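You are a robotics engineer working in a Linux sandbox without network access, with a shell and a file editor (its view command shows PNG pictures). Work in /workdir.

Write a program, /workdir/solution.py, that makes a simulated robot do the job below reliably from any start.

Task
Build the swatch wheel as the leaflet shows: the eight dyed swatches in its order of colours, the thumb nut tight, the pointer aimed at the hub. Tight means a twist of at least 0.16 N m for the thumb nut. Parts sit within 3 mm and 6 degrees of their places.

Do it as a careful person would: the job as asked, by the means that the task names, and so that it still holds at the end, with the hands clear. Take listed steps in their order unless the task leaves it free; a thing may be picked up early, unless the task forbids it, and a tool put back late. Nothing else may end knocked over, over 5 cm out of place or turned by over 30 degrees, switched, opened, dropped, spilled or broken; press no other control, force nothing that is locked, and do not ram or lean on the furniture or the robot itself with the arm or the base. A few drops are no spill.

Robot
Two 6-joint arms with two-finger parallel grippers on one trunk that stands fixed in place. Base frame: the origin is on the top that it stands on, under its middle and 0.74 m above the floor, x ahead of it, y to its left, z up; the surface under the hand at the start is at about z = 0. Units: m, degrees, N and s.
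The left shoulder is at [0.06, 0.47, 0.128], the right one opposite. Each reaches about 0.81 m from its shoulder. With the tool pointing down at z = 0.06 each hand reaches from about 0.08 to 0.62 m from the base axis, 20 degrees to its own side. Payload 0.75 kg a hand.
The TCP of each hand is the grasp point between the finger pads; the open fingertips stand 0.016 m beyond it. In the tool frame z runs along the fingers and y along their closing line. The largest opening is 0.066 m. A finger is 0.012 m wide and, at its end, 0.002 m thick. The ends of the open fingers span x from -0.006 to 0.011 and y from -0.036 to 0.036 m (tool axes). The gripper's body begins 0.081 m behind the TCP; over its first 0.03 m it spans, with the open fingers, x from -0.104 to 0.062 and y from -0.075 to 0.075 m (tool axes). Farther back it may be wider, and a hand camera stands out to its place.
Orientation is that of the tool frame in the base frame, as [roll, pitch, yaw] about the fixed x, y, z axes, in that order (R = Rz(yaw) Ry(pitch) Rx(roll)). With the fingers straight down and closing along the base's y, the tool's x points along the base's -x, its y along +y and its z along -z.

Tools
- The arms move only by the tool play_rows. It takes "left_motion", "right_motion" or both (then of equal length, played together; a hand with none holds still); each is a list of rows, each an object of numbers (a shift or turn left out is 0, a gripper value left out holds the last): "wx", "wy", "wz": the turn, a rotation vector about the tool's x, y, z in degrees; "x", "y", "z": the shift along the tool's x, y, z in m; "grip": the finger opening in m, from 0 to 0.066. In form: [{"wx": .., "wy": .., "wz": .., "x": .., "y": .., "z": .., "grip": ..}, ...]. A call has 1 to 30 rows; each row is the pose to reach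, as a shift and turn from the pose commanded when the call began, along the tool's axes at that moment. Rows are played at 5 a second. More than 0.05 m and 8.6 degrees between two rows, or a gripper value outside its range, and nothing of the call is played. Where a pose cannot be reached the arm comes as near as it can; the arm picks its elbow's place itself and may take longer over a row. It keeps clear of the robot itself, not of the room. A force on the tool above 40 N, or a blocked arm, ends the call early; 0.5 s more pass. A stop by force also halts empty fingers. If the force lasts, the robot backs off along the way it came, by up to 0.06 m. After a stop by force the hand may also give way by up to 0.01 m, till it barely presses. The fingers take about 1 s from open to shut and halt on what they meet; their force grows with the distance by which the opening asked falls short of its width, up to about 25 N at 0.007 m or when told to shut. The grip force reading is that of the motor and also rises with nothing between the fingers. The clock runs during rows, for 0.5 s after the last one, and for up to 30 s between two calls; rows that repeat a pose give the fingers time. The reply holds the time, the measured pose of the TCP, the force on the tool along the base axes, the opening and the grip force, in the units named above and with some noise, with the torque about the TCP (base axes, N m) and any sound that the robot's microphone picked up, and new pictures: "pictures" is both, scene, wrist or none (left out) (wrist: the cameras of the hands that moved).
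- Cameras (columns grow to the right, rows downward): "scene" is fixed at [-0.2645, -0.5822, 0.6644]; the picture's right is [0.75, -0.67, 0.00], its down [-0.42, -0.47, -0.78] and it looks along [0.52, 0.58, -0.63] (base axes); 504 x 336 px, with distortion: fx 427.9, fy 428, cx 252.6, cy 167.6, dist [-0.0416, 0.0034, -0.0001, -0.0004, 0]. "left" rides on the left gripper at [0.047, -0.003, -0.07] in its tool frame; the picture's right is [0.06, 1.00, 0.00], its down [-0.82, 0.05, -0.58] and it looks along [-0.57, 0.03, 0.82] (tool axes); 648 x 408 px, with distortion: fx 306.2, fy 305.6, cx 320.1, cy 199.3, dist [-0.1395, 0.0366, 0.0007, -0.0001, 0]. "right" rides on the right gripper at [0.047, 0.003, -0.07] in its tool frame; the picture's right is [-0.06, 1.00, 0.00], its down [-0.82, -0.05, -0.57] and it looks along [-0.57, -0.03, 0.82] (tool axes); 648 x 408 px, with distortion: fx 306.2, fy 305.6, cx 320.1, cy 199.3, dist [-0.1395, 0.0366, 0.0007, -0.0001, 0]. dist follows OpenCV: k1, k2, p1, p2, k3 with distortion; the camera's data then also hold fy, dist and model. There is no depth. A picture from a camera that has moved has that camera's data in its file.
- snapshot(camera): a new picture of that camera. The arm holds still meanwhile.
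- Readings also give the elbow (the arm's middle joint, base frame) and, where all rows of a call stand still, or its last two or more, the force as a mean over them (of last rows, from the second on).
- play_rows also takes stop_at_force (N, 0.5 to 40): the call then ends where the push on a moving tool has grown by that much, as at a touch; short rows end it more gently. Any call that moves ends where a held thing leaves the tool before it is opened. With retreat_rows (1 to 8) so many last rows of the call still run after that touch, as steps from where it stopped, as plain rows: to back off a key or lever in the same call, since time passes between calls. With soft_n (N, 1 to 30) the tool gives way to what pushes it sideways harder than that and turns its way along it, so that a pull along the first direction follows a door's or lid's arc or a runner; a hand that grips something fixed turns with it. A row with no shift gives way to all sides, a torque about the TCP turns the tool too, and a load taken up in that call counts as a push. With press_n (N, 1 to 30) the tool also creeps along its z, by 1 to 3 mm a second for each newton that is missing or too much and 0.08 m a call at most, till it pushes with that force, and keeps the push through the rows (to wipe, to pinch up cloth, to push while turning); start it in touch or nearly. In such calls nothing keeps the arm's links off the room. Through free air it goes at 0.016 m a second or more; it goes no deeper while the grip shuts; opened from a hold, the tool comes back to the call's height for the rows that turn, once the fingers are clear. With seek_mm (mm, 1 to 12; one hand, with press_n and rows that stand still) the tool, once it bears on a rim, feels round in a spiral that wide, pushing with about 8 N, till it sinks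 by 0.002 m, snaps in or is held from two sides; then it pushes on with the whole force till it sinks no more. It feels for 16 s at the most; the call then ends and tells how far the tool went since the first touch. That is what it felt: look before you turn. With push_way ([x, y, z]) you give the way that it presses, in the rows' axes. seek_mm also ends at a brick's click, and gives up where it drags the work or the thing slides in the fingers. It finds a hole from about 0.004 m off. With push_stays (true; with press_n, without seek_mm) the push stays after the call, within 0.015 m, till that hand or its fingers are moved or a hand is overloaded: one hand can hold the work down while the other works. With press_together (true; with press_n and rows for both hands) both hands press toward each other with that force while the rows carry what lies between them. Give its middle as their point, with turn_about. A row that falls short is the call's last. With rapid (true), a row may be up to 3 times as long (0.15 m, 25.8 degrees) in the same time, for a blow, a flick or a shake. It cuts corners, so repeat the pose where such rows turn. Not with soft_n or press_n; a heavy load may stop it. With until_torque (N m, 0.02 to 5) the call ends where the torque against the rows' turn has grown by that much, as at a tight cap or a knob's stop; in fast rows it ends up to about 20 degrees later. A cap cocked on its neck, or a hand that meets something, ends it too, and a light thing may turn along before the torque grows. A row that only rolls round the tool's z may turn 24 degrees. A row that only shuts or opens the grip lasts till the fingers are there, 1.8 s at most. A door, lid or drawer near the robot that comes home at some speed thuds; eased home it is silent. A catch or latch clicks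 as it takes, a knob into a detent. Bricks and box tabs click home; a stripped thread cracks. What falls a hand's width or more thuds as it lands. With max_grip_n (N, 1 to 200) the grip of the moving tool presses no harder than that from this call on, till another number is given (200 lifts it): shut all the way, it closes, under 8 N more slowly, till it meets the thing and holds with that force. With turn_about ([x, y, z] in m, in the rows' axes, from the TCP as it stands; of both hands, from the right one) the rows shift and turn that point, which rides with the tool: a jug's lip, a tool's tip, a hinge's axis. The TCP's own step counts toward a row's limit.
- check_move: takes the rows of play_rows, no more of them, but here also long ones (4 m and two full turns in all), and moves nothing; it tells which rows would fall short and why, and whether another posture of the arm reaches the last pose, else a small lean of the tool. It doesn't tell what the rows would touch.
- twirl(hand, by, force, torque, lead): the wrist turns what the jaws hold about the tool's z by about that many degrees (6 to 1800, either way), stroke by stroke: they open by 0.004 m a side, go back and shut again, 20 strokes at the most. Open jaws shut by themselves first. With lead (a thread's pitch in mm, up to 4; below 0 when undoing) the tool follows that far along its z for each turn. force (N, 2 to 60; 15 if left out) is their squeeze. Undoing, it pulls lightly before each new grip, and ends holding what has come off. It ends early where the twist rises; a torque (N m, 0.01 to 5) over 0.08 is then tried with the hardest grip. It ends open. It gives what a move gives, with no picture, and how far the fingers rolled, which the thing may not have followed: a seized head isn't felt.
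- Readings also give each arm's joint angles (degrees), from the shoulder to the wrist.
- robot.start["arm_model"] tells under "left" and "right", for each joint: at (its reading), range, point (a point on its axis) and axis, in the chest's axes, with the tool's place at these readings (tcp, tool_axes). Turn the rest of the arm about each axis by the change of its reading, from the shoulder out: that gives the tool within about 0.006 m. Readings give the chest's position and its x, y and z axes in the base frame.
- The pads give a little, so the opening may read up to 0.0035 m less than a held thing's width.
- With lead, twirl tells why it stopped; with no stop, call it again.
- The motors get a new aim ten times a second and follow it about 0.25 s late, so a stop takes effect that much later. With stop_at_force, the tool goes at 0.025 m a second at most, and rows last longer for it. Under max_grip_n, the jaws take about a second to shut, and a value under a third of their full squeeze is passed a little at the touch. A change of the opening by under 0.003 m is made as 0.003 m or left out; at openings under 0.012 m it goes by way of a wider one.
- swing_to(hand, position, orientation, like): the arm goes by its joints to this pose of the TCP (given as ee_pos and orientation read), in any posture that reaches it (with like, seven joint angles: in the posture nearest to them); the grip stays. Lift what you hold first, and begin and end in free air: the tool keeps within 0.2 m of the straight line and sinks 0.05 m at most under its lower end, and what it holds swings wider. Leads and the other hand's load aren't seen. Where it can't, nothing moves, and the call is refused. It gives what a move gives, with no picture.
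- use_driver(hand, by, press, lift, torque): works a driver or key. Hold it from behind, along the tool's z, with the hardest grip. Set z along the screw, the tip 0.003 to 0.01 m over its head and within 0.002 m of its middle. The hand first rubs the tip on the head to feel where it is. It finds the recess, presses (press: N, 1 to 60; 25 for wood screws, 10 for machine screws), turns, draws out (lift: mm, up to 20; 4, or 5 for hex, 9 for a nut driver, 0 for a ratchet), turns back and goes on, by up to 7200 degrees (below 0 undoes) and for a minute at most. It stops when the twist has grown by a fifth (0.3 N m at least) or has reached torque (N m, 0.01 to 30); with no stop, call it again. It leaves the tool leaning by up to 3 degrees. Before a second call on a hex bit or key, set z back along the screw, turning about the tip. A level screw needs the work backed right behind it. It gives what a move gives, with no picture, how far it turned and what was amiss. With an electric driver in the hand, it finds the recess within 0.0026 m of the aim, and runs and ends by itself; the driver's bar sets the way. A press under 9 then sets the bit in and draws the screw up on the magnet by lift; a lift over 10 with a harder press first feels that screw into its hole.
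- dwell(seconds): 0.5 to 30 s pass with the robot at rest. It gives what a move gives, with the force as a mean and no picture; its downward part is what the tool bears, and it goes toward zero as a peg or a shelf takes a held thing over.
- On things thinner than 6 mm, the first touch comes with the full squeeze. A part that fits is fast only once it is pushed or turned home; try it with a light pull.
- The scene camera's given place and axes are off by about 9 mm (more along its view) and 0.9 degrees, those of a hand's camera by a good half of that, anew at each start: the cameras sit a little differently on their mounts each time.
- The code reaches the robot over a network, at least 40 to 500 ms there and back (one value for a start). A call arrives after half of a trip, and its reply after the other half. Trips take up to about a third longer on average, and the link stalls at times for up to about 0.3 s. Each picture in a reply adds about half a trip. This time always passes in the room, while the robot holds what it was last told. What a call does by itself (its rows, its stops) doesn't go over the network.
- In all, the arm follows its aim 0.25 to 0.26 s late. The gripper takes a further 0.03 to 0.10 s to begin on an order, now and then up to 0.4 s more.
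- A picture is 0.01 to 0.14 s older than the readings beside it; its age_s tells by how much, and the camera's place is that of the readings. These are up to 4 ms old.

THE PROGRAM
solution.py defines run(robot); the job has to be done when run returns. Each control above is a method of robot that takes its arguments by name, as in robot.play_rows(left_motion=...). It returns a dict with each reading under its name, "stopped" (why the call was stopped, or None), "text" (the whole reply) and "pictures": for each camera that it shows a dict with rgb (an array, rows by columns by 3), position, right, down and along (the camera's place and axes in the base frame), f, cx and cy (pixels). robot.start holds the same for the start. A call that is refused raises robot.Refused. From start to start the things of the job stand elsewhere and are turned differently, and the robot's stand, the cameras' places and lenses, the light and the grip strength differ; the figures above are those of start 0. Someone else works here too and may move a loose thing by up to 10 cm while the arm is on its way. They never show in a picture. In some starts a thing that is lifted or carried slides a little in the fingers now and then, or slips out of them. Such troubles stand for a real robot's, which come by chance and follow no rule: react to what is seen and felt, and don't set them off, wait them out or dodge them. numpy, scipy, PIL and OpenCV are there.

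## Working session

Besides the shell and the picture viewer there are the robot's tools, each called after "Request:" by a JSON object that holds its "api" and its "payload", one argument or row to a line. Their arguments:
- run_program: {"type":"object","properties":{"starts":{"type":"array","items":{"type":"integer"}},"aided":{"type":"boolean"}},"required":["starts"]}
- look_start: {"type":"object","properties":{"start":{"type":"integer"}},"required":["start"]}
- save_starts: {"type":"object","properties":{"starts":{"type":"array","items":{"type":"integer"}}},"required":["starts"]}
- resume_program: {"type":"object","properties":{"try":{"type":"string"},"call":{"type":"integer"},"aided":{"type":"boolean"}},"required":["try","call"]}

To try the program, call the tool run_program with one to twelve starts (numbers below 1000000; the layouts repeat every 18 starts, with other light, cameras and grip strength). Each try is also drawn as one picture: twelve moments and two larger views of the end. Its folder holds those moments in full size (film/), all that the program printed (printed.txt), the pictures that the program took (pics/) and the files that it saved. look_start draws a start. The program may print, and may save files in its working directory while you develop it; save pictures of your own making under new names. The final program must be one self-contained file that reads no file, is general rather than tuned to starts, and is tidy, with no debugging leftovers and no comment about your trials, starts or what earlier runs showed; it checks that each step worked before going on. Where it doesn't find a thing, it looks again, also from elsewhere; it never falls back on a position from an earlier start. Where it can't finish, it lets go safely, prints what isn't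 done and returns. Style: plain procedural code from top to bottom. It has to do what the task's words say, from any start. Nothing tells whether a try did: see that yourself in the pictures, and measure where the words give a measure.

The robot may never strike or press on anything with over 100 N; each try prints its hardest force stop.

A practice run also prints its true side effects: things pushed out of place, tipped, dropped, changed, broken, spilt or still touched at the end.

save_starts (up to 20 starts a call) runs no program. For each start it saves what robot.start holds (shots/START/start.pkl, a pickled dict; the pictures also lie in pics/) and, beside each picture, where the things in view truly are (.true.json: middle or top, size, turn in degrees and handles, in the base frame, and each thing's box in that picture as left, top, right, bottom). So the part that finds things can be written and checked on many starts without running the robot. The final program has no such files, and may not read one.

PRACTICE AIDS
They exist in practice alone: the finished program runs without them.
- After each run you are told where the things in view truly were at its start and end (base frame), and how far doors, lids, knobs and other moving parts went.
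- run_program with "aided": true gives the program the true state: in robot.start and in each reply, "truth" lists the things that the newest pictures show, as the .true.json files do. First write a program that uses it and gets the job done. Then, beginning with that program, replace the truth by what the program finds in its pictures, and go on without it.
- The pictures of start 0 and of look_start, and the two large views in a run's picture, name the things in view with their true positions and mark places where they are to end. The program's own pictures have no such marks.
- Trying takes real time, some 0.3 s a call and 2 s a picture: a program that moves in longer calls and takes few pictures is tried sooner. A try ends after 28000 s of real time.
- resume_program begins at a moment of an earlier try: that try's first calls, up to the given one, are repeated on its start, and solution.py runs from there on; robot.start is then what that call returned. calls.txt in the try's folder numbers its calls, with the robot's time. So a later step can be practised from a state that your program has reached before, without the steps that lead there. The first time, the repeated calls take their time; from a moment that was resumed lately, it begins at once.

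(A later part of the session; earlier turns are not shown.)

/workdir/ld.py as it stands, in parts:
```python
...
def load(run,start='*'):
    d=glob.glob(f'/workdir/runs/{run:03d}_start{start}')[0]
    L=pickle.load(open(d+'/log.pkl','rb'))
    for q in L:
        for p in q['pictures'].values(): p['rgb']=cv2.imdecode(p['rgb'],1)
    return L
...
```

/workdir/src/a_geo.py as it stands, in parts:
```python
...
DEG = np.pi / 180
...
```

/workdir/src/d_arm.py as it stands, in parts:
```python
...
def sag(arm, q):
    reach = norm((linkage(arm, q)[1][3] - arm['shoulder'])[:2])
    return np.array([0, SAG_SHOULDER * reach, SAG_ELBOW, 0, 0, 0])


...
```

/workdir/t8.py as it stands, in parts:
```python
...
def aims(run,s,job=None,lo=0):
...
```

```bash
cd /workdir && cat src/j_hand.py; cat t18.py; cat off.py; cat pv.py; cat t8.py; ls runs
```

```text
# ---------------------------------------------------------------- keeping track of the parts

IN_HAND = np.array([0.003] * 3 + [5 * DEG] * 3)
ON_AXLE = np.array([0.003, 0.003, 0.0004, 0.4 * DEG, 0.4 * DEG, 8 * DEG])


def good(found, count=20):
    return found['share'] > 0.5 and found['count'] > count


def seat(job, name):
    """Where a part belongs."""
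    if name in POCKET:
        pocket = flat(0, 0, 0, POCKET[name] * np.pi / 4) @ flat(POCKET_RADIUS, 0, SEAT['swatch'] - SEAT['wheel'])
        return job['at']['wheel'] @ pocket
    T = job['at']['stand'] @ flat(SOCKET_RADIUS * (name == 'pointer'), 0, SEAT[name])
    return flat(*T[:3, 3], job['wheel yaw'] if name == 'wheel' else yaw_of(T))


def base_of(job):
    return 'wheel' if 'wheel' in job['placed'] else 'stand'


def move_base(job, T):
    """Notes a new pose of the stand, or of the wheel on it, and takes along what is built so far."""
    job['at']['stand'] = flat(*T[:2, 3], BOARD, yaw_of(job['at']['stand'] if base_of(job) == 'wheel' else T))
    if base_of(job) == 'wheel':
        job['at']['wheel'], job['wheel yaw'] = T, yaw_of(T)
    job['at'].update({name: seat(job, name) for name in job['placed'] if name != 'wheel'})


def see_base(job, view):
    """Measures where the stand, or the wheel on it, is; tells whether it is about where it was thought to be."""
    name = base_of(job)
    found = refit(job, [view], name, job['at'][name], ON_AXLE, (14, 10, 7, 5, 3, 2))
    note('  base', name, found['share'], found['count'], mm(offset(found['pose'], job['at'][name])))  #dev
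    if good(found, 80):
        move_base(job, found['pose'])
    return good(found, 80)


def forget(job, name):
    job['last seen'][name] = job['at'].pop(name)[:3, 3]


def see_loose(job, view, name):
    """Measures where a loose part is, or seeks it in the view; tells whether it is about where it was thought to be."""
    before = job['at'][name]
    found = locate(job, [view], name, before)
    note('  loose', name, found['share'], found['count'], mm(offset(found['pose'], before)))  #dev
    if not good(found):
        forget(job, name)
        find(job, [view], name)
        return False
    job['at'][name] = found['pose']
    return norm(offset(found['pose'], before)[:3]) < 0.005 and tilt_of(inv(before) @ found['pose']) < 5 * DEG


def see_held(job, arm, view):
    """Measures how the part lies in the fingers; tells whether it is still there."""
    name, held = arm['holds']
    fits = []
    if arm['gap'] > GRIP[kind_of(name)][0] / 2:
        for shift, swivel in [(0, 0), (0.005, 0), (0, 15), (0, -15), (0.005, 15), (0.005, -15), (0, 30), (0, -30)]:
            guess = view['tool'] @ pose(PAD + shift * UP, turn((0, swivel * DEG, 0))) @ pose(-PAD) @ held
            fits.append(refit(job, [view], name, guess, IN_HAND, (16, 12, 8, 5, 3, 2)))
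            if good(fits[-1]) and fits[-1]['share'] > (0.55 if name == 'wheel' else 0.7):
                break
    found = max(fits, key=merit, default=None)
    if found is None or not good(found):
        note('  NOT HELD', name, arm['gap'], found and found['share'])  #dev
        return False
    note('  held', name, len(fits), found['share'], found['count'], mm(offset(inv(view['tool']) @ found['pose'], held)), 'gap', arm['gap'] * 1e3)  #dev
    arm['holds'], job['at'][name] = (name, inv(view['tool']) @ found['pose']), found['pose']
    return True


def search(job, name):
    """Looks for a part round where it was last seen, then all over the field."""
    last = job['last seen'].get(name, job['board'][:3, 3])[:2]
    field = sorted((spot for hand in HANDS for spot, _, _ in FIELD_LOOKS[hand]), key=lambda spot: norm(spot - last))
    views = []
    for spot, roll in [(last, 0), (last, 110), (last, -110)] + [(spot, roll) for roll in (60, -90) for spot in field]:
        view = look_at(job, job['left' if spot[1] > 0 else 'right'], (*spot, 0.02), roll * DEG, 0.27)
        if view is not None:
            views = [view] + views[:2]
            if find(job, views, name) or find(job, views, name, BOARD + np.array([0.012, 0.046, 0.062])):
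                note('found', name, mm(job['at'][name][:3, 3]), tilt_of(job['at'][name]) / DEG)  #dev
                return
    raise Trouble(f'the {name} is nowhere to be seen')


# ---------------------------------------------------------------- picking and putting

def lower(job, arm, goal, speed=0.004):
    """Takes the tool down to a goal; tells whether it got there or was held up."""
    played = slide(job, arm, goal, speed)
    note('    lower', mm(offset(tool(arm), goal)), np.array(job['reply'][arm['hand'] + '_force']))  #dev
    return played and tool(arm)[2, 3] < goal[2, 3] + 0.003


def rise(job, arm, height):
    slide(job, arm, pose(height * UP) @ tool(arm), 0.012)


def close_in(job, arm, goal):
    """Brings the open fingers down round a part; tells whether they got there."""
    above = pose(0.016 * UP) @ goal
    if lower(job, arm, above, 0.01):
        trim(job, arm, above, PAD, 0.0012, 0.003, 1.5 * DEG)
        if lower(job, arm, pose(0.0005 * UP) @ goal):
            trim(job, arm, goal, PAD, 0.0009, 0.0008, 1.5 * DEG)
            return True
    rise(job, arm, HOVER)
    return False


def drop_hold(job, arm):
    """Notes that a part has left the fingers."""
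    name, arm['holds'] = arm['holds'][0], None
    forget(job, name)


def pick(job, arm, name, G):
    """Takes a part up; tells whether it is in the hand."""
    note('pick', name, arm['hand'], joints_for(arm, job['at'][name] @ G) / DEG)  #dev
    make_way(job, arm)
    if not travel(job, arm, joints_for(arm, pose(HOVER * UP) @ job['at'][name] @ G), opening_for(name)):
        return False
    if not see_loose(job, look(job, arm), name) or not close_in(job, arm, job['at'][name] @ G):
        return False
    set_grip(job, arm, 0)
    if abs(arm['gap'] + 0.001 - GRIP[kind_of(name)][0]) > 0.003:
        note('  wrong gap', arm['gap'])  #dev
        set_grip(job, arm, opening_for(name))
        rise(job, arm, HOVER)
        return False
    arm['holds'] = (name, inv(tool(arm)) @ job['at'][name])
    rise(job, arm, HOVER)
    if see_held(job, arm, look(job, arm)):
        return True
    drop_hold(job, arm)
    return False


def let_go(job, arm, height):
    name = arm['holds'][0]
    set_grip(job, arm, opening_for(name, 0.006 if name in POCKET else 0.012))
    arm['holds'] = None
    rise(job, arm, height)


def bring_over(job, arm, goal, height):
    """Carries the held part to a height over a goal and looks; gives the view and the goal's spin, or None."""
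    name, held = arm['holds']
    cost, P = best_goal(job, arm, name, inv(held), [(goal, height, 0)], obstacles(job, name))
    note('put', name, cost, joints_for(arm, P @ inv(held)) / DEG)  #dev
    arrived = travel(job, arm, joints_for(arm, pose(height * UP) @ P @ inv(held)))
    view = look(job, arm)
    if not see_held(job, arm, view):
        drop_hold(job, arm)
    return (view, inv(goal) @ P) if arrived and arm['holds'] else None


def set_down(job, arm, goal):
    """Sets the held part down at a free spot."""
    name = arm['holds'][0]
    over = bring_over(job, arm, goal, HOVER)
    if over:
        held = arm['holds'][1]
        goal = goal @ over[1] @ inv(held)
        lower(job, arm, pose(0.005 * UP) @ goal, 0.008)
        trim(job, arm, pose(0.005 * UP) @ goal, held[:3, 3], 0.003, 0.0015)
        lower(job, arm, goal, 0.003)
        let_go(job, arm, HOVER)
        see_loose(job, look(job, arm), name)


def seated(job, view, name):
    """Whether a part is seen in its place; if it is seen elsewhere, that is noted."""
    goal = seat(job, name)
    found = refit(job, [view], name, job['at'][name], NEAR)
    error = offset(found['pose'], goal)
    note('  seated?', name, found['share'], found['count'], mm(error))  #dev
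    if not good(found):
        forget(job, name)
        return False
    job['at'][name] = found['pose']
    turned = name in ROUND or name == 'wheel' or abs(error[5]) < 4 * DEG
    return norm(error[:2]) < 0.0025 and abs(error[2]) < 0.002 and tilt_of(found['pose']) < 4 * DEG and turned


def insert(job, arm):
    """Puts the held part in its place; tells whether it sits there."""
    name = arm['holds'][0]
    entry, hover = entry_of(name), hover_over(name)
    for attempt in range(3):
        over = bring_over(job, arm, seat(job, name), hover)
        if not over:
            return False
        see_base(job, over[0])
        held = arm['holds'][1]
        goal = seat(job, name) @ over[1] @ inv(held)
        if name in POCKET:
            trim(job, arm, pose(0.024 * UP) @ goal, held[:3, 3], 0.0012, 0.004)
        lower(job, arm, pose((entry + 0.004) * UP) @ goal)
        trim(job, arm, pose((entry + 0.003) * UP) @ goal, held[:3, 3])
        stages = [height for height in (entry - 0.007, entry - 0.022) if height > 0.005] + [0.0012]
        if all(lower(job, arm, pose(height * UP) @ goal) for height in stages):
            let_go(job, arm, max(entry + 0.005, HOVER))
            view = look(job, arm)
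            see_base(job, view)
            return seated(job, view, name)
        slide(job, arm, pose(hover * UP) @ goal, 0.008)
    return False


def turn_wheel(job, yaw):
    """Turns the wheel by its hub."""
    arm = job['left']
    make_way(job, arm)
    for attempt in range(4):
        by = wrap(yaw - job['wheel yaw'])
        if abs(by) < 2.5 * DEG:
            return
        note('turn wheel', by / DEG)  #dev
        G = grip_pose('wheel', bearing(arm, job['at']['wheel'][:3, 3]) + np.pi - by / 2, 0)
        travel(job, arm, joints_for(arm, flat(*job['at']['wheel'][:3, 3] + 0.06 * UP) @ G), opening_for('wheel', 0.012))
        if see_base(job, look(job, arm)) and close_in(job, arm, flat(*job['at']['wheel'][:3, 3]) @ G):
            set_grip(job, arm, GRIP['wheel'][0] - 0.003)
            before = tool(arm)
            follow(job, arm, [arm['q'] - np.eye(6)[5] * wrap(yaw - job['wheel yaw'])])
            move_base(job, job['at']['wheel'] @ flat(0, 0, 0, yaw_of(tool(arm)) - yaw_of(before)))
            set_grip(job, arm, opening_for('wheel', 0.012))
            rise(job, arm, 0.06)
            see_base(job, look(job, arm))
    raise Trouble('the wheel does not turn')


import sys; sys.argv.append('x'); exec(open('t17.py').read())
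rng=np.random.default_rng(0); P=[np.zeros(6)]+[np.r_[rng.normal(0,.002),0,rng.normal(0,.002),0,rng.normal(0,6*DEG),0] for _ in range(5)]; print([mm(p) for p in P])
D=np.array([.004,.0005,.004,.7*DEG,10*DEG,1*DEG])
def loc(v):
    b=inv(v['tool']); return dict(v,camera=b@v['camera'],blinds=[(s,b@T,g) for s,T,g in v['blinds']])
MIX=.7
S=[(n,loc(v),fit([loc(v)],SHAPE['swatch'],inv(v['tool'])@T,D/2,[],(3,2))['pose'],inv(v['tool'])@G) for n,v,T,G in S]
for MIX,MIX2,POW,R in[(.7,0,0,(16,12,8,5,3,2)),(.7,0,2,(16,12,8,5,3,2)),(.7,0,2,(12,8,6,4,3,2)),(.7,.4,2,(12,8,6,4,3,2)),(.7,0,2,(8,6,5,4,3,2))]:
    ok=[];sh=[];bad=[];pk=[]
    for n,v,T,G in S:
        b=[]
        for p in P:
            f=fit([v],SHAPE['swatch'],nudge(G,p),D,[],R); e=offset(f['pose'],T); ok.append(norm(e[:3])<.0008 and norm(e[3:])<2.5*DEG); (sh if ok[-1] else bad).append(merit(f)); b.append((merit(f),ok[-1],mm(e)))
        b=max(b,key=lambda x:x[0]); pk.append(b[1])
        if not b[1]: print('   ',n,b)
    print(MIX,MIX2,POW,R,np.array(ok).reshape(-1,6).mean(0),np.percentile(sh,[0,10,50]),np.percentile(bad,[50,90,100]),np.mean(pk),flush=True)
from ld import *
import glob as _g,json,time,sys
for _f in sorted(_g.glob('/workdir/src/*.py')): exec(compile(open(_f).read(),_f,'exec'))
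exec(open('/workdir/dev.py').read())
np.set_printoptions(precision=2,suppress=True,linewidth=200)
class Fake:
    def __init__(s,start): s.start=start
SURV=[(7,0)]+[(8,s) for s in(1,3,4,6,7,10,11,14,15,16)]
def short(n): return n.replace(' swatch','').replace('wheel stand','stand').replace('pointer post','pointer').split()[-1]
def replay(run,s,job=None,upto=None):
    L=load(run,s); job=job or begin(Fake(L[0])); V=[]; T={}
    for i,q in enumerate(L[:upto]):
        for t in q.get('truth') or []: T[short(t['name'])]=t
        if 'left_ee_pos' in q: take_in(job,q)
        if q['call'][0]=='snapshot':
            h=q['call'][1]['camera']; V.append(view_of(job[h],q['pictures'][h])); V[-1]['call']=i; V[-1]['truth']={short(t['name']):t for t in q.get('truth') or []}
    return job,V,T
def tpose(T,name):
    t=T[name]; a=t['yaw']*DEG; c=np.array(t['centre'])+heading(a)*{'stand':-0.032,'pointer':0.0145}.get(name,0)
    return flat(c[0],c[1],c[2]-t['size'][2]/2,a)
def draw(v,W,sc=1,shapes=None):
    im=cv2.resize(v['rgb'],None,fx=sc,fy=sc,interpolation=cv2.INTER_CUBIC)
    for n,T in W.items():
        e=visible_edges(v,SHAPE[kind_of(n)],T,[(SHAPE[kind_of(m)],b) for m,b in W.items() if m!=n])
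        if len(e):
            for p in edge_pixels(v,e,T)[0]:
                x,y=int(round((p[0]+.5)*sc-.5)),int(round((p[1]+.5)*sc-.5)); im[y:y+1+(sc>2),x:x+1+(sc>2)]=(0,255,0) if n not in POCKET else (255,255,255)
    return im
def calibrated(run,s):
    job,V,T=replay(run,s); A,at=pickle.load(open('/workdir/tmp/t2.pkl','rb'))[s]
    for h in HANDS: job[h].update(A[h])
    for v in V: aim_view(job[v['hand']],v)
    names=[n for n in at if n!='stand']
    X=np.array([tpose(T,n)[:2,3] for n in names]); Y=np.array([at[n][:2,3] for n in names]); x,y=X-X.mean(0),Y-Y.mean(0)
    a=np.arctan2((x[:,0]*y[:,1]-x[:,1]*y[:,0]).sum(),(x*y).sum()); G=flat(*Y.mean(0),0,a)@flat(*-X.mean(0),0)
    job['at']=dict(at); b=T['board']; job['board']=G@flat(*b['centre'][:2],0,(b['yaw']+90)*DEG)
    return job,V,T,G
def compare(job,T):
    names=[n for n in job['at']]; mid=lambda n:(SHAPE[kind_of(n)]['corners'].min(0)+SHAPE[kind_of(n)]['corners'].max(0))/2
    X=np.array([T[n]['centre'] for n in names]); Y=np.array([carry(job['at'][n],mid(n)) for n in names]); x,y=(X-X.mean(0))[:,:2],(Y-Y.mean(0))[:,:2]
    a=np.arctan2((x[:,0]*y[:,1]-x[:,1]*y[:,0]).sum(),(x*y).sum()); G=flat(*Y.mean(0)[:2],0,a)@flat(*-X.mean(0)[:2],0)
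    E=(Y-carry(G,X))*1e3; tl=np.array([tilt_of(job['at'][n])/DEG-T[n]['tilt'] for n in names])
    return f"rms {np.sqrt((E**2).mean(0))} missing {[n for n in PARTS if n not in names]} "+' '.join(f'{n}{e}t{t:.0f}' for n,e,t in zip(names,E,tl) if norm(e)>1.8 or abs(t)>2)
# pv.py run start calls... : sheet of the pictures taken at these calls (or all after a call with +N)
import sys; from ld import *
L=load(int(sys.argv[1]),sys.argv[2]); a=sys.argv[3:]
sc=float(a.pop()[1:]) if a[-1][0]=='x' else 0.75
ids=[i for i,q in enumerate(L) if q['pictures'] and i>=int(a[0])] if a[0][0]=='+' else [int(x) for x in a]
ims=[(i,p['rgb']) for i in ids for p in L[i]['pictures'].values()][:12]
sheet([m for _,m in ims],'tmp/pv.png',min(len(ims),max(1,int(2000/(648*sc)))),sc,[i for i,_ in ims])
exec(open('off.py').read())
def aims(run,s,job=None,lo=0):
    L=load(run,s); job=job or begin(Fake(L[0])); out=[]
    A={h:linkage(job[h],job[h]['aim'])[0] for h in HANDS if 'aim' in job[h]}
    for i,q in enumerate(L):
        n,kw=q['call']
        if n=='swing_to': h=kw['hand']; A[h]=pose(kw['position'],Rotation.from_euler('xyz',kw['orientation'],degrees=True).as_matrix())
        elif n=='play_rows':
            h=[k for k in kw if k.endswith('_motion')][0][:-7]; R=[A[h]]+[A[h]@pose((r['x'],r['y'],r['z']),turn(np.array([r['wx'],r['wy'],r['wz']])*DEG)) for r in kw[h+'_motion']]
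            before=job[h]['q']; take_in(job,q); A[h]=R[-1]; a=[joints_of(job[h],T) for T in R]
            out.append(dict(i=i,h=h,aim=a[-1],aims=np.array(a),q=job[h]['q'],before=before,arm=job[h],gap=job[h]['gap'],f=q[h+'_force']))
        if 'left_ee_pos' in q: take_in(job,q)
    return out
if __name__=='__main__':
    for o in aims(9,0):
        if o['i']>52: print(o['i'],'moved',(o['q']-o['before'])/DEG,'res',(o['q']-o['aim']-sag(o['arm'],o['q']))/DEG)
002_start1
003_start0
004_start0
005_start0
005_start1
005_start2
006_start0
006_start1
006_start10
006_start11
006_start14
006_start15
006_start16
006_start17
006_start3
006_start4
006_start6
006_start7
007_start0
008_start1
008_start10
008_start11
008_start14
008_start15
008_start16
008_start3
008_start4
008_start6
008_start7
009_start0
010_start0
```

```bash
cd /workdir && cat t17.py; cat ld.py; cat x2.py; cat runs/010_start0/notes.txt | head -120; ls runs/010_start0 runs/010_start0/film
```

```text
exec(open('off.py').read())
job=pickle.load(open('runs/010_start0/ck_green.pkl','rb')); L=load(10,0); arm=job['right']; S=[]
for ids,name,az,lean in(((11,13),'green',270,None),((32,35),'yellow',90,0),((50,52),'orange',90,0),((72,74),'red',270,None),((110,113),'pink',270,0),((135,137),'purple',90,0),((158,161),'blue',90,0),((194,196),'teal',90,0)):
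    for i in ids:
        arm['gap']=.0535; v=view_of(arm,L[i]['pictures']['right'])
        F=[(fit([v],SHAPE['swatch'],v['tool']@inv(grip_pose(name,az*DEG,l*DEG)),IN_HAND/2,[],(5,4,3,2,2)),l) for l in([0] if lean==0 else [10,-10])]
        f,l=max(F,key=lambda x:merit(x[0])); S.append((name,v,f['pose'],v['tool']@inv(grip_pose(name,az*DEG,l*DEG))))
        if __name__=='__main__' and len(sys.argv)<2: print(name,l,round(f['share'],2),f['count'],mm(offset(inv(v['tool'])@f['pose'],inv(grip_pose(name,az*DEG,l*DEG)))))
def mk(p):
    w=wedge(p['i']*1e-3,p['o']*1e-3,p['m']*1e-3)-(POCKET_RADIUS,0); return shape_of([prism(w,p['b']*1e-3,p['h']*1e-3,0,1)],[(w,p['b']*1e-3,p['h']*1e-3)])
def score(p):
    sh=mk(p); o=[]
    for n,v,T,_ in S[::2]:
        f=fit([v],sh,T,IN_HAND/2,[],(3,2)); e=visible_edges(v,sh,f['pose'],[]); px,n,c=match_edges(v,e,f['pose'],2); err,_=edge_errors(v,e[:,:3],f['pose'],px,n); o.append(np.mean((c>4)/(1+(err/.6)**2)))
    return np.mean(o)
if len(sys.argv)<2:
  p=dict(i=35.9,o=89.7,m=2.3,h=17.2,b=0); best=score(p); print(best)
  for st in(.4,.2,.1):
    for k in 'imb':
        for d in(st,-st):
            while True:
                q=dict(p); q[k]+=d; s=score(q)
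                if s<=best: break
                p,best=q,s
    print(best,{k:round(x,2) for k,x in p.items()},flush=True)
  n,v,T,_=S[8]; e=visible_edges(v,SHAPE['swatch'],T,[]); px,n,c=match_edges(v,e,T,2); err,_=edge_errors(v,e[:,:3],T,px,n); print(np.c_[e[:,:3]*1e3,err,c][::2].round(1).tolist())
import pickle,cv2,numpy as np,glob
def load(run,start='*'):
    d=glob.glob(f'/workdir/runs/{run:03d}_start{start}')[0]
    L=pickle.load(open(d+'/log.pkl','rb'))
    for q in L:
        for p in q['pictures'].values(): p['rgb']=cv2.imdecode(p['rgb'],1)
    return L
def sheet(ims,out,cols=3,scale=1.0,labels=None):
    o=[]
    for i,im in enumerate(ims):
        im=im[:,:,::-1].copy()
        if scale!=1: im=cv2.resize(im,None,fx=scale,fy=scale,interpolation=cv2.INTER_CUBIC if scale>1 else cv2.INTER_AREA)
        if labels: cv2.putText(im,str(labels[i]),(3,14),0,0.5,(0,255,255),1)
        o.append(im)
    h=max(i.shape[0] for i in o); w=max(i.shape[1] for i in o)
    o=[np.pad(i,((0,h-i.shape[0]),(0,w-i.shape[1]),(0,0))) for i in o]
    while len(o)%cols: o.append(np.zeros_like(o[0]))
    cv2.imwrite(out,np.vstack([np.hstack(o[i:i+cols]) for i in range(0,len(o),cols)]))
def plot(series,w=260,h=190,title=''):
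    im=np.full((h,w,3),255,'u1'); X=np.concatenate([s[0] for s in series]); Y=np.concatenate([s[1] for s in series])
    x0,x1,y0,y1=X.min(),X.max()+1e-9,Y.min(),Y.max()+1e-9
    f=lambda x,y:np.c_[8+(x-x0)/(x1-x0)*(w-16),h-16-(y-y0)/(y1-y0)*(h-32)].astype('i4')
    if y0<0<y1: cv2.polylines(im,[f(np.array([x0,x1]),np.zeros(2))],False,(180,180,180))
    for s,c in zip(series,[(200,0,0),(0,0,220),(0,150,0),(0,0,0),(200,0,200),(0,150,150)]*5):
        P=f(np.asarray(s[0]),np.asarray(s[1]))
        if len(s)>2: cv2.polylines(im,[P],False,c)
        for p in P: cv2.circle(im,tuple(map(int,p)),2,c,-1)
    cv2.putText(im,f'{title} y {y0:.2f}..{y1:.2f}',(2,11),0,0.4,(0,0,0)); cv2.putText(im,f'x {x0:.2f}..{x1:.2f}',(2,h-3),0,0.4,(0,0,0))
    cv2.rectangle(im,(0,0),(w-1,h-1),(0,0,0)); return im
def body(robot):
    job=begin(robot); survey(job); checkpoint(job,'survey')
    for n,T in job['at'].items(): note(n,T[:3,3]*1e3,tilt_of(T)/DEG)
    for name in ('collar','wheel'):
        cost,arm,G,goal,rise=plan(job,name,job['at'][name],[(seat(job,name),AXLE_TOP-SEAT[name],0)],grips(name,40))
        note('plan',name,cost,arm['hand'],joints_for(arm,job['at'][name]@G)/DEG,joints_for(arm,goal@G)/DEG)
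        pick(job,arm,name,G); say_truth(name)
        _,goal,rise=best_goal(job,arm,name,inv(arm['holds'][1]),[(seat(job,name),rise,0)],obstacles(job,name))
        put(job,arm,name,goal,rise); say_truth(name); say_truth('stand')
        checkpoint(job,name)
def run(robot): dev_run(robot,body)
[0 284s] pick green right [ 58.92 -11.54 145.69 -18.52  50.98   6.99]
[3 294s]   loose green 0.9848485 66 [-0.86  0.43 -0.08 -0.7   0.29 -0.26]
[4 296s]     lower [-0.54  1.95 -1.25  0.09 -0.01 -0.08] [1.2 1.1 2.9]
[5 297s]     trim 1 [-0.25  0.25 -0.98 -0.45 -0.18 -0.24]
[6 299s]     lower [ 0.33  1.45  0.45 -0.29 -0.28  0.01] [-0.5  0.4  3.4]
[8 301s]     trim 2 [-0.68  0.53 -0.94 -0.64  0.11 -0.01]
[11 305s]   held green 1 0.85 60 [ 0.17  1.28 -0.69 -3.69 -4.78 -1.54] gap 53.40
[11 305s] put green inf [ 64.76  40.26  59.74   9.99  69.25 153.78]
[13 312s]   held green 1 0.8 60 [-0.17 -0.03  0.02  0.11  0.36  0.06] gap 53.40
[13 312s]   base wheel 0.53942657 185 [ 0.4  -0.06  0.16  0.17 -0.01 -0.12]
[14 313s]     trim 1 [-1.21 -0.96 -1.71 -0.63  0.94  0.26]
[15 315s]     lower [ 0.55 -0.86 -1.88 -0.28 -0.05 -0.03] [2.6 6.4 0.6]
[20 321s]     trim 5 [-0.22  0.35 -0.14  0.03  0.23 -0.06]
[21 323s]     lower [ 0.3  -0.38  1.34 -0.09 -0.07  0.24] [0.3 0.8 3.3]
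[24 326s]   base wheel 0.69352525 241 [ 0.05 -0.26 -0.16 -0.01 -0.16  1.41]
[24 326s]   seated? green 1.0 66 [ 0.32 -0.37 -0.19  0.51  0.55  0.16]
[24 326s]    truth green ([0.273, 0.067, 0.06], -178.0, 0, [0.051, 0.069]) 
[24 326s] CHECKPOINT green call 24
[24 326s] pick yellow right [ 32.76  28.58  87.19  -1.08  65.2  138.9 ]
[26 331s]   loose yellow 0.9775281 89 [ 0.49  0.02  0.2   0.05  0.19 -0.16]
[27 333s]     lower [-0.08  0.9   1.05 -0.11 -0.36 -0.12] [1.  1.7 1.6]
[27 333s]     trim 0 [-0.01  0.88  1.05 -0.11 -0.36 -0.12]
[28 335s]     lower [-0.16  0.86  1.46 -0.1  -0.28 -0.15] [1.6 0.4 1.5]
[29 337s]     trim 1 [ 0.92  0.63  0.56 -0.15 -0.47 -0.05]
[32 340s]   held yellow 1 0.9358974 78 [0.28 0.1  0.48 0.46 0.   0.4 ] gap 53.60
[32 340s] put yellow 1.06 [ 64.68  44.01  51.14  -0.28  86.37 -71.16]
[35 355s]   held yellow 8 0.66275406 83 [ 0.5  -0.07 -0.49 -0.94  1.86  0.04] gap 53.60
[35 355s]   base wheel 0.61310446 184 [-0.7  -0.35 -0.32 -0.26  0.12  0.4 ]
[38 359s]     trim 3 [-0.66 -0.43 -2.59 -0.55 -0.22  0.16]
[39 361s]     lower [-0.4   0.28 -1.03  0.08  0.13  0.21] [2.8 4.9 1.6]
[39 361s]     trim 0 [-0.45  0.31 -0.04  0.08  0.13  0.21]
[40 362s]     lower [ 1.01 -0.93  1.35  0.01 -0.35 -0.22] [1.1 3.4 2.5]
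[43 366s]   base wheel 0.6132727 192 [ 0.12 -0.08  0.03 -0.03  0.03  0.02]
[43 366s]   seated? yellow 0.94222784 70 [-0.25 -1.    0.16  0.38 -0.16 -0.16]
[43 366s]    truth yellow ([0.292, 0.023, 0.06], -133.0, 0, [0.051, 0.069]) 
[43 366s] CHECKPOINT yellow call 43
[43 366s] pick orange right [ 75.78  16.79 108.61 -18.35  53.42 -22.46]
[45 370s]   loose orange 0.92134833 89 [-0.51  0.26  0.12 -0.45 -0.19 -0.47]
[46 372s]     lower [ 0.24  0.38  0.04  0.32  0.07 -0.26] [0.7 0.6 2. ]
[46 372s]     trim 0 [ 0.23  0.43  0.03  0.32  0.07 -0.26]
[47 374s]     lower [ 0.87  0.51  0.23  0.16 -0.09 -0.18] [0.8 0.2 2.2]
[47 374s]     trim 0 [ 0.89  0.53  0.74  0.16 -0.09 -0.18]
[50 378s]   held orange 1 0.76666665 60 [ 1.41 -1.45 -0.13  4.59 -9.17  0.71] gap 53.60
[50 378s] put orange inf [  64.03   43.92   52.28  -11.42   84.7  -116.19]
[52 383s]   held orange 1 0.75 60 [-0.36 -0.16  0.15  2.01 -1.29  1.26] gap 53.60
[52 383s]   base wheel 0.57051253 130 [ 0.37  0.24  0.03 -0.13  0.1   0.08]
[53 384s]     trim 1 [ 0.66 -1.02  1.14  0.22  0.12 -0.24]
[54 386s]     lower [ 1.26 -1.02  0.95  0.24 -0.17 -0.29] [1.3 0.5 1.7]
[59 392s]     trim 5 [ 0.06  0.62 -1.46  0.41  0.24 -0.15]
[60 394s]     lower [ 0.73  0.56  2.68  0.63 -0.15 -0.24] [3.6 5.9 7.2]
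[63 398s]   base wheel 0.6764492 154 [-0.24  0.63  0.06  0.13 -0.1  -0.8 ]
[63 398s]   seated? orange 1.0 66 [-0.18 -0.46 -0.2   1.22  0.31 -0.98]
[63 398s]    truth orange ([0.337, 0.007, 0.06], -90.0, 0, [0.051, 0.069]) 
[63 398s] CHECKPOINT orange call 63
[63 398s] pick red right [ 44.81  20.83 100.71  -6.85  68.14 152.15]
[66 409s]   loose red 0.9230769 91 [0.44 0.03 0.04 0.1  0.05 0.13]
[67 411s]     lower [-0.88  0.88  2.07  0.27 -0.34  0.06] [-0.1  0.8  2.3]
[67 411s]     trim 0 [-0.82  0.93  2.06  0.27 -0.34  0.06]
[68 413s]     lower [ 0.04  1.64  0.7   0.38 -0.29  0.2 ] [1.2 0.1 2.9]
[69 415s]     trim 1 [ 0.09  0.15  0.67  0.07 -0.31  0.22]
[72 418s]   held red 8 0.68870336 85 [ 1.02 -0.77 -0.38  0.64  0.88  0.13] gap 53.60
[72 418s] put red 2.13 [57.63 45.78 48.43 -2.39 76.   12.46]
[74 425s]   held red 8 0.6585143 84 [ 0.09 -0.02  0.05  0.1   0.15  0.04] gap 53.60
[74 425s]   base wheel 0.8169142 152 [-0.27  0.54  0.09  0.05 -0.16  0.14]
[75 427s]     trim 1 [ 0.89 -0.    0.82  0.18  0.4  -0.31]
[76 428s]     lower [ 0.08 -2.73 -8.84 -0.52  0.26 -0.19] [6.8 8.7 1.3]
[84 438s]     trim 8 [ 0.12 -0.2  -0.1   0.05 -0.16  0.04]
[85 440s]     lower [-1.22 -0.85 -1.89  0.12  0.05  0.04] [3.1 4.5 4.1]
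[88 444s]   base wheel 0.73599327 214 [-0.74 -0.12 -0.21 -0.06 -0.03 -0.48]
[88 444s]   seated? red 0.91780823 73 [-0.12  0.2  -0.51  0.12  0.59  0.82]
[88 444s]    truth red ([0.38, 0.027, 0.06], -44.0, 0, [0.051, 0.069]) 
[88 444s] CHECKPOINT red call 88
[89 451s] turn wheel -163.04
[91 456s]   base wheel 0.8788642 268 [-0.18 -0.39 -0.2   0.45  0.02  0.01]
[92 458s]     lower [-0.39 -0.59  2.2  -0.05 -0.06  0.16] [ 0.5 -0.8  2.1]
[92 458s]     trim 0 [-0.38 -0.6   2.2  -0.05 -0.06  0.16]
[93 460s]     lower [-0.49 -0.24  0.93  0.03 -0.01  0.13] [ 1.1 -1.3  3.2]
[96 464s]     trim 3 [-0.3   0.02 -0.77  0.21  0.08  0.13]
[101 474s]   base wheel 0.56716037 284 [ 0.9   0.05  0.11 -0.25  0.07 -1.5 ]
[101 474s] pick pink right [ 24.35  11.17 115.3   -1.16  54.7  -90.6 ]
[104 488s]   loose pink 0.9775281 89 [-0.21  0.05 -0.15 -0.1  -0.08 -0.06]
[105 490s]     lower [ 0.88 -1.85  1.86  0.1  -0.02 -0.04] [0.5 0.6 1.8]
[106 491s]     trim 1 [-0.55 -0.47  1.87  0.5   0.28 -0.14]
[107 493s]     lower [-0.24 -0.81 -0.25 -0.15 -0.01 -0.28] [1.6 0.4 0.8]
[107 493s]     trim 0 [-0.24 -0.84  0.26 -0.15 -0.01 -0.28]
[110 497s]   held pink 8 0.56259745 84 [ 0.25  0.3  -0.08  1.   -0.08  0.09] gap 53.40
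[110 497s] put pink 1.77 [ 67.89  48.19  43.6   -1.64  88.45 143.02]
[113 507s]   held pink 8 0.68793994 89 [-0.01 -0.03 -0.12  0.33  1.4   0.48] gap 53.40
[113 507s]   base wheel 0.66134334 113 [ 0.28  0.21  0.15 -0.12  0.41 -0.09]
[115 510s]     trim 2 [-0.17 -0.26  1.81  0.39  0.4   0.05]
[116 512s]     lower [ 1.08 -1.03 -2.13  0.08  0.02 -0.1 ] [1.4 2.7 1.6]
[123 520s]     trim 7 [ 0.79 -0.19 -0.62  0.38 -0.32  0.01]
[124 522s]     lower [-0.64 -1.46 -1.84  0.03 -0.2   0.07] [2.3 3.4 2.3]
[127 526s]   base wheel 0.73295647 189 [ 0.52 -0.01  0.27 -0.05  0.17  0.73]
[127 526s]   seated? pink 0.94285715 70 [ 0.09 -1.3  -0.43  0.23 -0.44  0.11]
[127 526s]    truth pink ([0.275, 0.05, 0.06], -163.0, 0, [0.051, 0.069]) 
[127 526s] CHECKPOINT pink call 127
[127 526s] pick purple right [ 51.31   5.73 123.12  -0.95  52.19 -22.76]
[129 533s]   loose purple 0.9101124 89 [-0.35  0.35 -0.32 -0.27 -0.02 -0.49]
[130 535s]     lower [ 2.56  0.36  0.81  0.11 -0.01 -0.21] [0.8 0.8 2.2]
[131 536s]     trim 1 [-0.48 -1.18  0.67 -0.3   0.72  0.18]
[132 538s]     lower [ 0.22 -0.63 -0.39 -0.04 -0.11  0.04] [1.3 0.5 2.9]
[132 538s]     trim 0 [ 0.24 -0.64  0.11 -0.04 -0.11  0.04]
[135 542s]   held purple 1 0.76666665 60 [ 0.9  -1.38 -0.4   4.86 -8.93  1.22] gap 53.60
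[135 542s] put purple inf [ 66.51  49.17  42.46  -9.26  95.13 -85.37]
[137 546s]   held purple 1 0.7861087 60 [-0.24 -0.04  0.15  0.27 -0.45  0.04] gap 53.60
[137 546s]   base wheel 0.68026924 132 [-0.48 -0.9   0.17  0.08 -0.13  1.27]
[138 548s]     trim 1 [ 1.05  0.64  2.12  0.13 -0.33 -0.12]
[139 550s]     lower [-0.84 -0.84 -4.42 -0.26  0.21 -0.09] [3.6 7.7 1.3]
[144 556s]     trim 5 [-0.61  0.01  0.62  0.36 -0.1   0.03]
[145 558s]     lower [ 0.54  0.46  2.22  0.36 -0.32 -0.08] [-3.  -9.   2.2]
[148 562s]   base wheel 0.793741 149 [-0.47 -0.15 -0.08  0.15 -0.23 -1.68]
[148 562s]   seated? purple 0.8030303 66 [ 1.03 -0.42  1.88  1.83  0.67  0.85]
[148 562s]    truth purple ([0.305, 0.014, 0.06], -117.0, 0, [0.051, 0.069]) 
[148 562s] CHECKPOINT purple call 148
[148 562s] pick blue right [ 40.06  48.8   50.47  -0.85  81.87 123.99]
[152 577s]   loose blue 0.9775281 89 [ 0.57  0.4  -0.09 -0.04 -0.08 -0.27]
[153 580s]     lower [-0.82  0.82  2.22  0.23 -0.37  0.21] [0.5 0.4 1.9]
[153 580s]     trim 0 [-0.75  0.86  2.22  0.23 -0.37  0.21]
[154 582s]     lower [-1.52  0.31 -0.    0.   -0.19  0.16] [-2.7 -1.3  1.1]
runs/010_start0:
calls.txt
ck_blue.pkl
ck_green.pkl
ck_orange.pkl
ck_pink.pkl
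ck_purple.pkl
ck_red.pkl
ck_yellow.pkl
film
film.png
log.pkl
notes.txt
pics
printed.txt
solution.py

runs/010_start0/film:
00_0s.png
01_27s.png
02_60s.png
03_87s.png
04_119s.png
05_180s.png
06_228s.png
07_290s.png
08_374s.png
09_465s.png
10_576s.png
11_705s.png
```

View /workdir/start0/pics/000_scene.png

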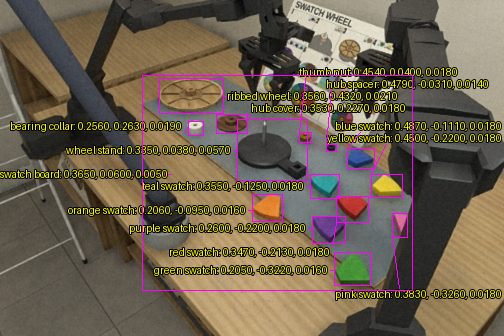

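```bash
cd /workdir && cat > t19.py <<'E'
exec(open('t8.py').read().split("if __name__")[0])
job=pickle.load(open('runs/009_start0/ck_wheel.pkl','rb'))
for o in aims(10,0,job):
    if o['h']=='right' and (70<o['i']<88 or 135<o['i']<148 or 12<o['i']<24 or 35<o['i']<43):
        q=o['q']; print(o['i'],len(o['aims']),'aim moved',(o['aims'][-1]-o['aims'][0])[1:3]/DEG,'moved',(o['q']-o['before'])[[0,1,2,4]]/DEG,'res',(o['q']-o['aim']-sag(o['arm'],o['q']))[[0,1,2,4]]/DEG, 'q',q[1:3]/DEG,o['f'])
E
python3 t19.py; grep -n "" runs/010_start0/calls.txt | sed -n '300,312p' | cut -c1-150; tail -22 runs/010_start0/notes.txt | cut -c1-200
```

```text
14 3 aim moved [ 0.64 -1.02] moved [0.04 0.62 0.01 0.36] res [ 0.04 -0.15 -0.26  0.48] q [40.27 55.29] [-5.0, -9.4, -1.5]
15 5 aim moved [-0.9   2.95] moved [ 0.15 -0.16  2.83 -3.45] res [-0.23  0.6  -0.38  0.17] q [40.11 58.12] [2.6, 6.4, 0.6]
16 3 aim moved [ 0.6  -0.38] moved [ 0.03  0.02  0.05 -0.45] res [ 0.03  0.02  0.05 -0.12] q [40.13 58.17] [3.4, 4.6, 1.1]
17 3 aim moved [-0.57  0.05] moved [-0.03  0.1  -0.19  0.51] res [-0.03  0.69 -0.19  0.1 ] q [40.23 57.98] [0.7, 1.7, -1.6]
18 3 aim moved [-0.1  -0.19] moved [-0.01 -0.04  0.03  0.15] res [-0.01  0.75  0.03  0.15] q [40.19 58.01] [2.9, 6.4, -0.3]
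19 3 aim moved [0.18 0.03] moved [-0.   -0.04  0.03 -0.08] res [-0.    0.52  0.03  0.31] q [40.15 58.04] [-0.1, 0.8, -0.9]
20 3 aim moved [0.52 0.03] moved [ 0.    0.   -0.07 -0.18] res [ 0.    0.   -0.07  0.29] q [40.15 57.97] [-1.8, -0.7, -0.1]
21 5 aim moved [0.71 1.66] moved [ 0.02  0.19  1.04 -1.19] res [-0.03 -0.52 -0.69  0.49] q [40.34 59.01] [0.3, 0.8, 3.3]
22 3 aim moved [0. 0.] moved [-0.   -0.01  0.16 -0.27] res [-0.03 -0.53 -0.52  0.23] q [40.33 59.17] [0.3, 1.7, 1.4]
23 6 aim moved [-2.15 -6.65] moved [ 0.   -0.65 -5.59  6.76] res [ 0.    0.97  0.53 -0.07] q [39.68 53.58] [0.8, 0.1, -4.3]
36 3 aim moved [-1.66  3.91] moved [-0.09 -0.85  3.78 -3.34] res [ 0.41  0.93 -0.34  0.04] q [42.39 50.58] [4.4, 11.1, -0.1]
37 3 aim moved [-0.06 -0.34] moved [ 0.    0.03 -0.13  0.38] res [ 0.    1.01 -0.13  0.38] q [42.42 50.45] [-0.3, -1.2, -2.8]
38 3 aim moved [-0.13 -0.13] moved [ 0.   -0.06 -0.27  0.02] res [ 0.    1.08 -0.27  0.5 ] q [42.36 50.18] [-0.9, -2.0, -3.3]
39 5 aim moved [1.01 2.34] moved [-0.23 -0.03  2.25 -2.62] res [ 0.19  0.04 -0.36 -0.01] q [42.33 52.43] [2.8, 4.9, 1.6]
40 5 aim moved [0.74 1.4 ] moved [-0.01 -0.1   1.59 -1.67] res [-0.02 -0.8  -0.16 -0.01] q [42.23 54.03] [1.1, 3.4, 2.5]
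41 3 aim moved [0. 0.] moved [ 0.02  0.17 -0.06  0.27] res [-0.01 -0.62 -0.23  0.26] q [42.41 53.97] [-2.2, -3.8, -0.1]
42 6 aim moved [-1.21 -7.3 ] moved [-0.02 -0.54 -4.98  6.37] res [-0.01  0.04  2.09 -0.96] q [41.87 48.99] [-0.2, -0.1, -2.7]
71 6 aim moved [-4.66 -3.4 ] moved [-0.01 -3.7  -2.75  6.49] res [-0.02  0.34  0.79 -0.25] q [16.98 98.09] [-0.4, 0.2, -3.7]
73 24 aim moved [ 28.09 -53.24] moved [ 12.62  28.04 -54.18   6.29] res [-0.15 -0.01 -0.14 -0.03] q [45.02 43.92] [3.3, 5.8, 2.2]
75 3 aim moved [ 1.25 -0.41] moved [-0.02  0.53  0.18 -0.58] res [-0.02 -0.73  0.44 -0.31] q [45.55 44.09] [-1.5, -3.0, 0.4]
76 6 aim moved [-0.89  3.87] moved [ 0.11 -0.09  4.44 -3.84] res [-0.32  0.07  1.02 -0.82] q [45.46 48.54] [6.8, 8.7, 1.3]
77 3 aim moved [-1.14  1.02] moved [-0.03 -0.53  0.33 -0.81] res [-0.03  0.69  0.33 -0.26] q [44.93 48.87] [4.6, 5.2, -1.7]
78 3 aim moved [-0.16  0.33] moved [ 0.   -0.05  0.05 -0.  ] res [ 0.    0.81  0.05 -0.26] q [44.88 48.92] [5.6, 8.9, -0.5]
79 3 aim moved [-0.21  0.05] moved [ 0.   -0.18  0.13 -0.38] res [-0.36  0.84  0.13 -0.38] q [44.7  49.05] [3.3, 5.3, -2.2]
80 3 aim moved [0.13 0.13] moved [ 0.13 -0.07  0.06  0.4 ] res [-0.34  0.64  0.06 -0.07] q [44.63 49.11] [2.7, 3.5, -2.3]
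81 3 aim moved [-0.22  0.06] moved [ 0.04 -0.22  0.39 -0.68] res [ 0.04  0.65  0.39 -0.38] q [44.41 49.5 ] [7.3, 10.6, 0.7]
82 3 aim moved [-0.    0.39] moved [-0.02 -0.14  0.38  0.15] res [-0.02  0.51  0.38 -0.19] q [44.27 49.88] [1.3, 3.0, -1.1]
83 3 aim moved [ 2.07 -2.69] moved [ 0.02  0.96 -2.56  2.34] res [ 0.02 -0.6   0.52  0.09] q [45.24 47.33] [-5.8, -9.6, -1.1]
84 3 aim moved [-0.02  0.52] moved [-0.01 -0.02  0.27 -0.54] res [-0.01 -0.61  0.27 -0.06] q [45.21 47.59] [2.2, 2.7, 1.5]
85 5 aim moved [0.23 1.74] moved [ 0.   -0.09  2.19 -2.04] res [ 0.02 -0.92  0.72 -0.67] q [45.12 49.78] [3.1, 4.5, 4.1]
86 3 aim moved [0. 0.] moved [-0.04  0.07 -0.17 -0.13] res [-0.02 -0.86  0.54 -0.8 ] q [45.19 49.61] [2.9, 5.1, 0.4]
87 6 aim moved [-0.64 -7.1 ] moved [-0.   -0.09 -5.96  6.85] res [-0.   -0.32  1.68 -0.73] q [45.1  43.64] [-2.7, -4.2, -2.8]
136 16 aim moved [ 47.44 -82.08] moved [ 15.1   47.19 -82.56  39.88] res [ 0.09 -0.4   0.15 -0.43] q [48.49 37.34] [2.4, 5.3, 2.4]
138 3 aim moved [0.93 0.32] moved [ 0.03  0.35  0.78 -0.52] res [-0.02 -0.98  0.61 -0.57] q [48.85 38.12] [-0.6, -2.5, 0.0]
139 6 aim moved [-1.18  4.34] moved [-0.01 -0.17  4.05 -3.28] res [ 0.01  0.03  0.32 -0.33] q [48.68 42.17] [3.6, 7.7, 1.3]
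140 3 aim moved [-0.81  0.32] moved [-0.03 -0.37  0.7  -1.02] res [-0.03  0.47  0.7  -0.66] q [48.31 42.88] [5.7, 12.3, 0.5]
141 3 aim moved [-0.38  0.7 ] moved [-0.01 -0.51  0.66 -0.16] res [-0.01  0.35  0.66 -0.55] q [47.81 43.53] [5.9, 12.9, 1.2]
142 3 aim moved [-0.36  0.66] moved [ 0.04 -0.15  0.34 -0.59] res [ 0.04  0.56  0.34 -0.17] q [47.66 43.88] [5.9, 12.5, 0.5]
143 3 aim moved [ 1.99 -2.38] moved [-0.   -0.06  0.01  0.57] res [-0.   -1.49  2.74 -1.63] q [47.59 43.89] [-2.2, -7.0, -1.7]
144 3 aim moved [ 0.19 -0.19] moved [ 0.03  0.45 -1.33  0.75] res [ 0.03 -1.24  1.6  -0.96] q [48.04 42.56] [-0.7, -0.1, 0.6]
145 5 aim moved [-0.1   2.65] moved [-0.02  0.33  0.77 -1.16] res [ 0.02 -0.82 -0.28 -0.14] q [48.37 43.33] [-3.0, -9.0, 2.2]
146 3 aim moved [0. 0.] moved [-0.03  0.06 -0.14  0.07] res [-0.01 -0.76 -0.42 -0.07] q [48.43 43.19] [-1.4, -3.3, -0.6]
147 6 aim moved [ 0.42 -9.86] moved [-0.01  0.65 -9.47  8.54] res [-0.   -0.53 -0.02  0.21] q [49.08 33.72] [-2.7, -5.3, -0.1]
300:300 602.5 s play_rows
301:301 603.7 s play_rows
302:302 604.9 s play_rows
303:303 606.5 s play_rows
304:304 607.7 s play_rows
305:305 609.5 s play_rows
306:306 609.8 s snapshot
307:307 616.9 s play_rows
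308:308 619.6 s play_rows
309:309 624.8 s play_rows
310:310 625.1 s snapshot
311:311 627.3 s play_rows
312:312 628.5 s play_rows
[194 662s]   held teal 1 0.78333336 60 [ 1.13 -0.99 -0.17  3.53 -8.59  0.89] gap 53.60
[194 662s] put teal inf [ 68.73  65.33  11.24  -3.52 112.46 -38.73]
[196 666s]   held teal 3 0.76666665 60 [ 0.15 -0.27 -0.12  1.26  0.14  0.18] gap 53.60
[196 666s]   base wheel 0.6119403 67 [-0.61 -0.45  0.3  -0.06  0.16  0.71]
[205 678s]     trim 8 [ -5.1  -17.19  -3.82   0.1   -0.14   0.07]
[206 680s]     lower [ -5.45 -11.82   4.35   0.85  -0.21  -0.07] [-1.9 -5.4  4.9]
[215 692s]     trim 8 [ -5.63 -16.3   -5.22  -0.17   0.1    0.27]
[216 694s]     lower [ -3.75 -10.93   0.21   0.26   0.02  -0.15] [-0.2 -1.5  2.5]
[219 697s]   base wheel 0.34210527 76 [ 0.58 -0.03  0.16  0.03  0.14  2.3 ]
[219 697s]   seated? teal 0.98245615 57 [ -7.35 -10.08   4.79   3.45   5.99  -3.86]
[220 704s] Traceback (most recent call last):
  File "solution.py", line 1529, in dev_run
    try: body(TAP)
         ~~~~^^^^^
  File "solution.py", line 1538, in body
    for name in POCKET: mount(job,name)
                        ~~~~~^^^^^^^^^^
  File "solution.py", line 1474, in mount
    raise Trouble(f'no hand can take the {name}')
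<run_path>.Trouble: no hand can take the teal

[220 704s] real 423.97 cpu 6.84
```

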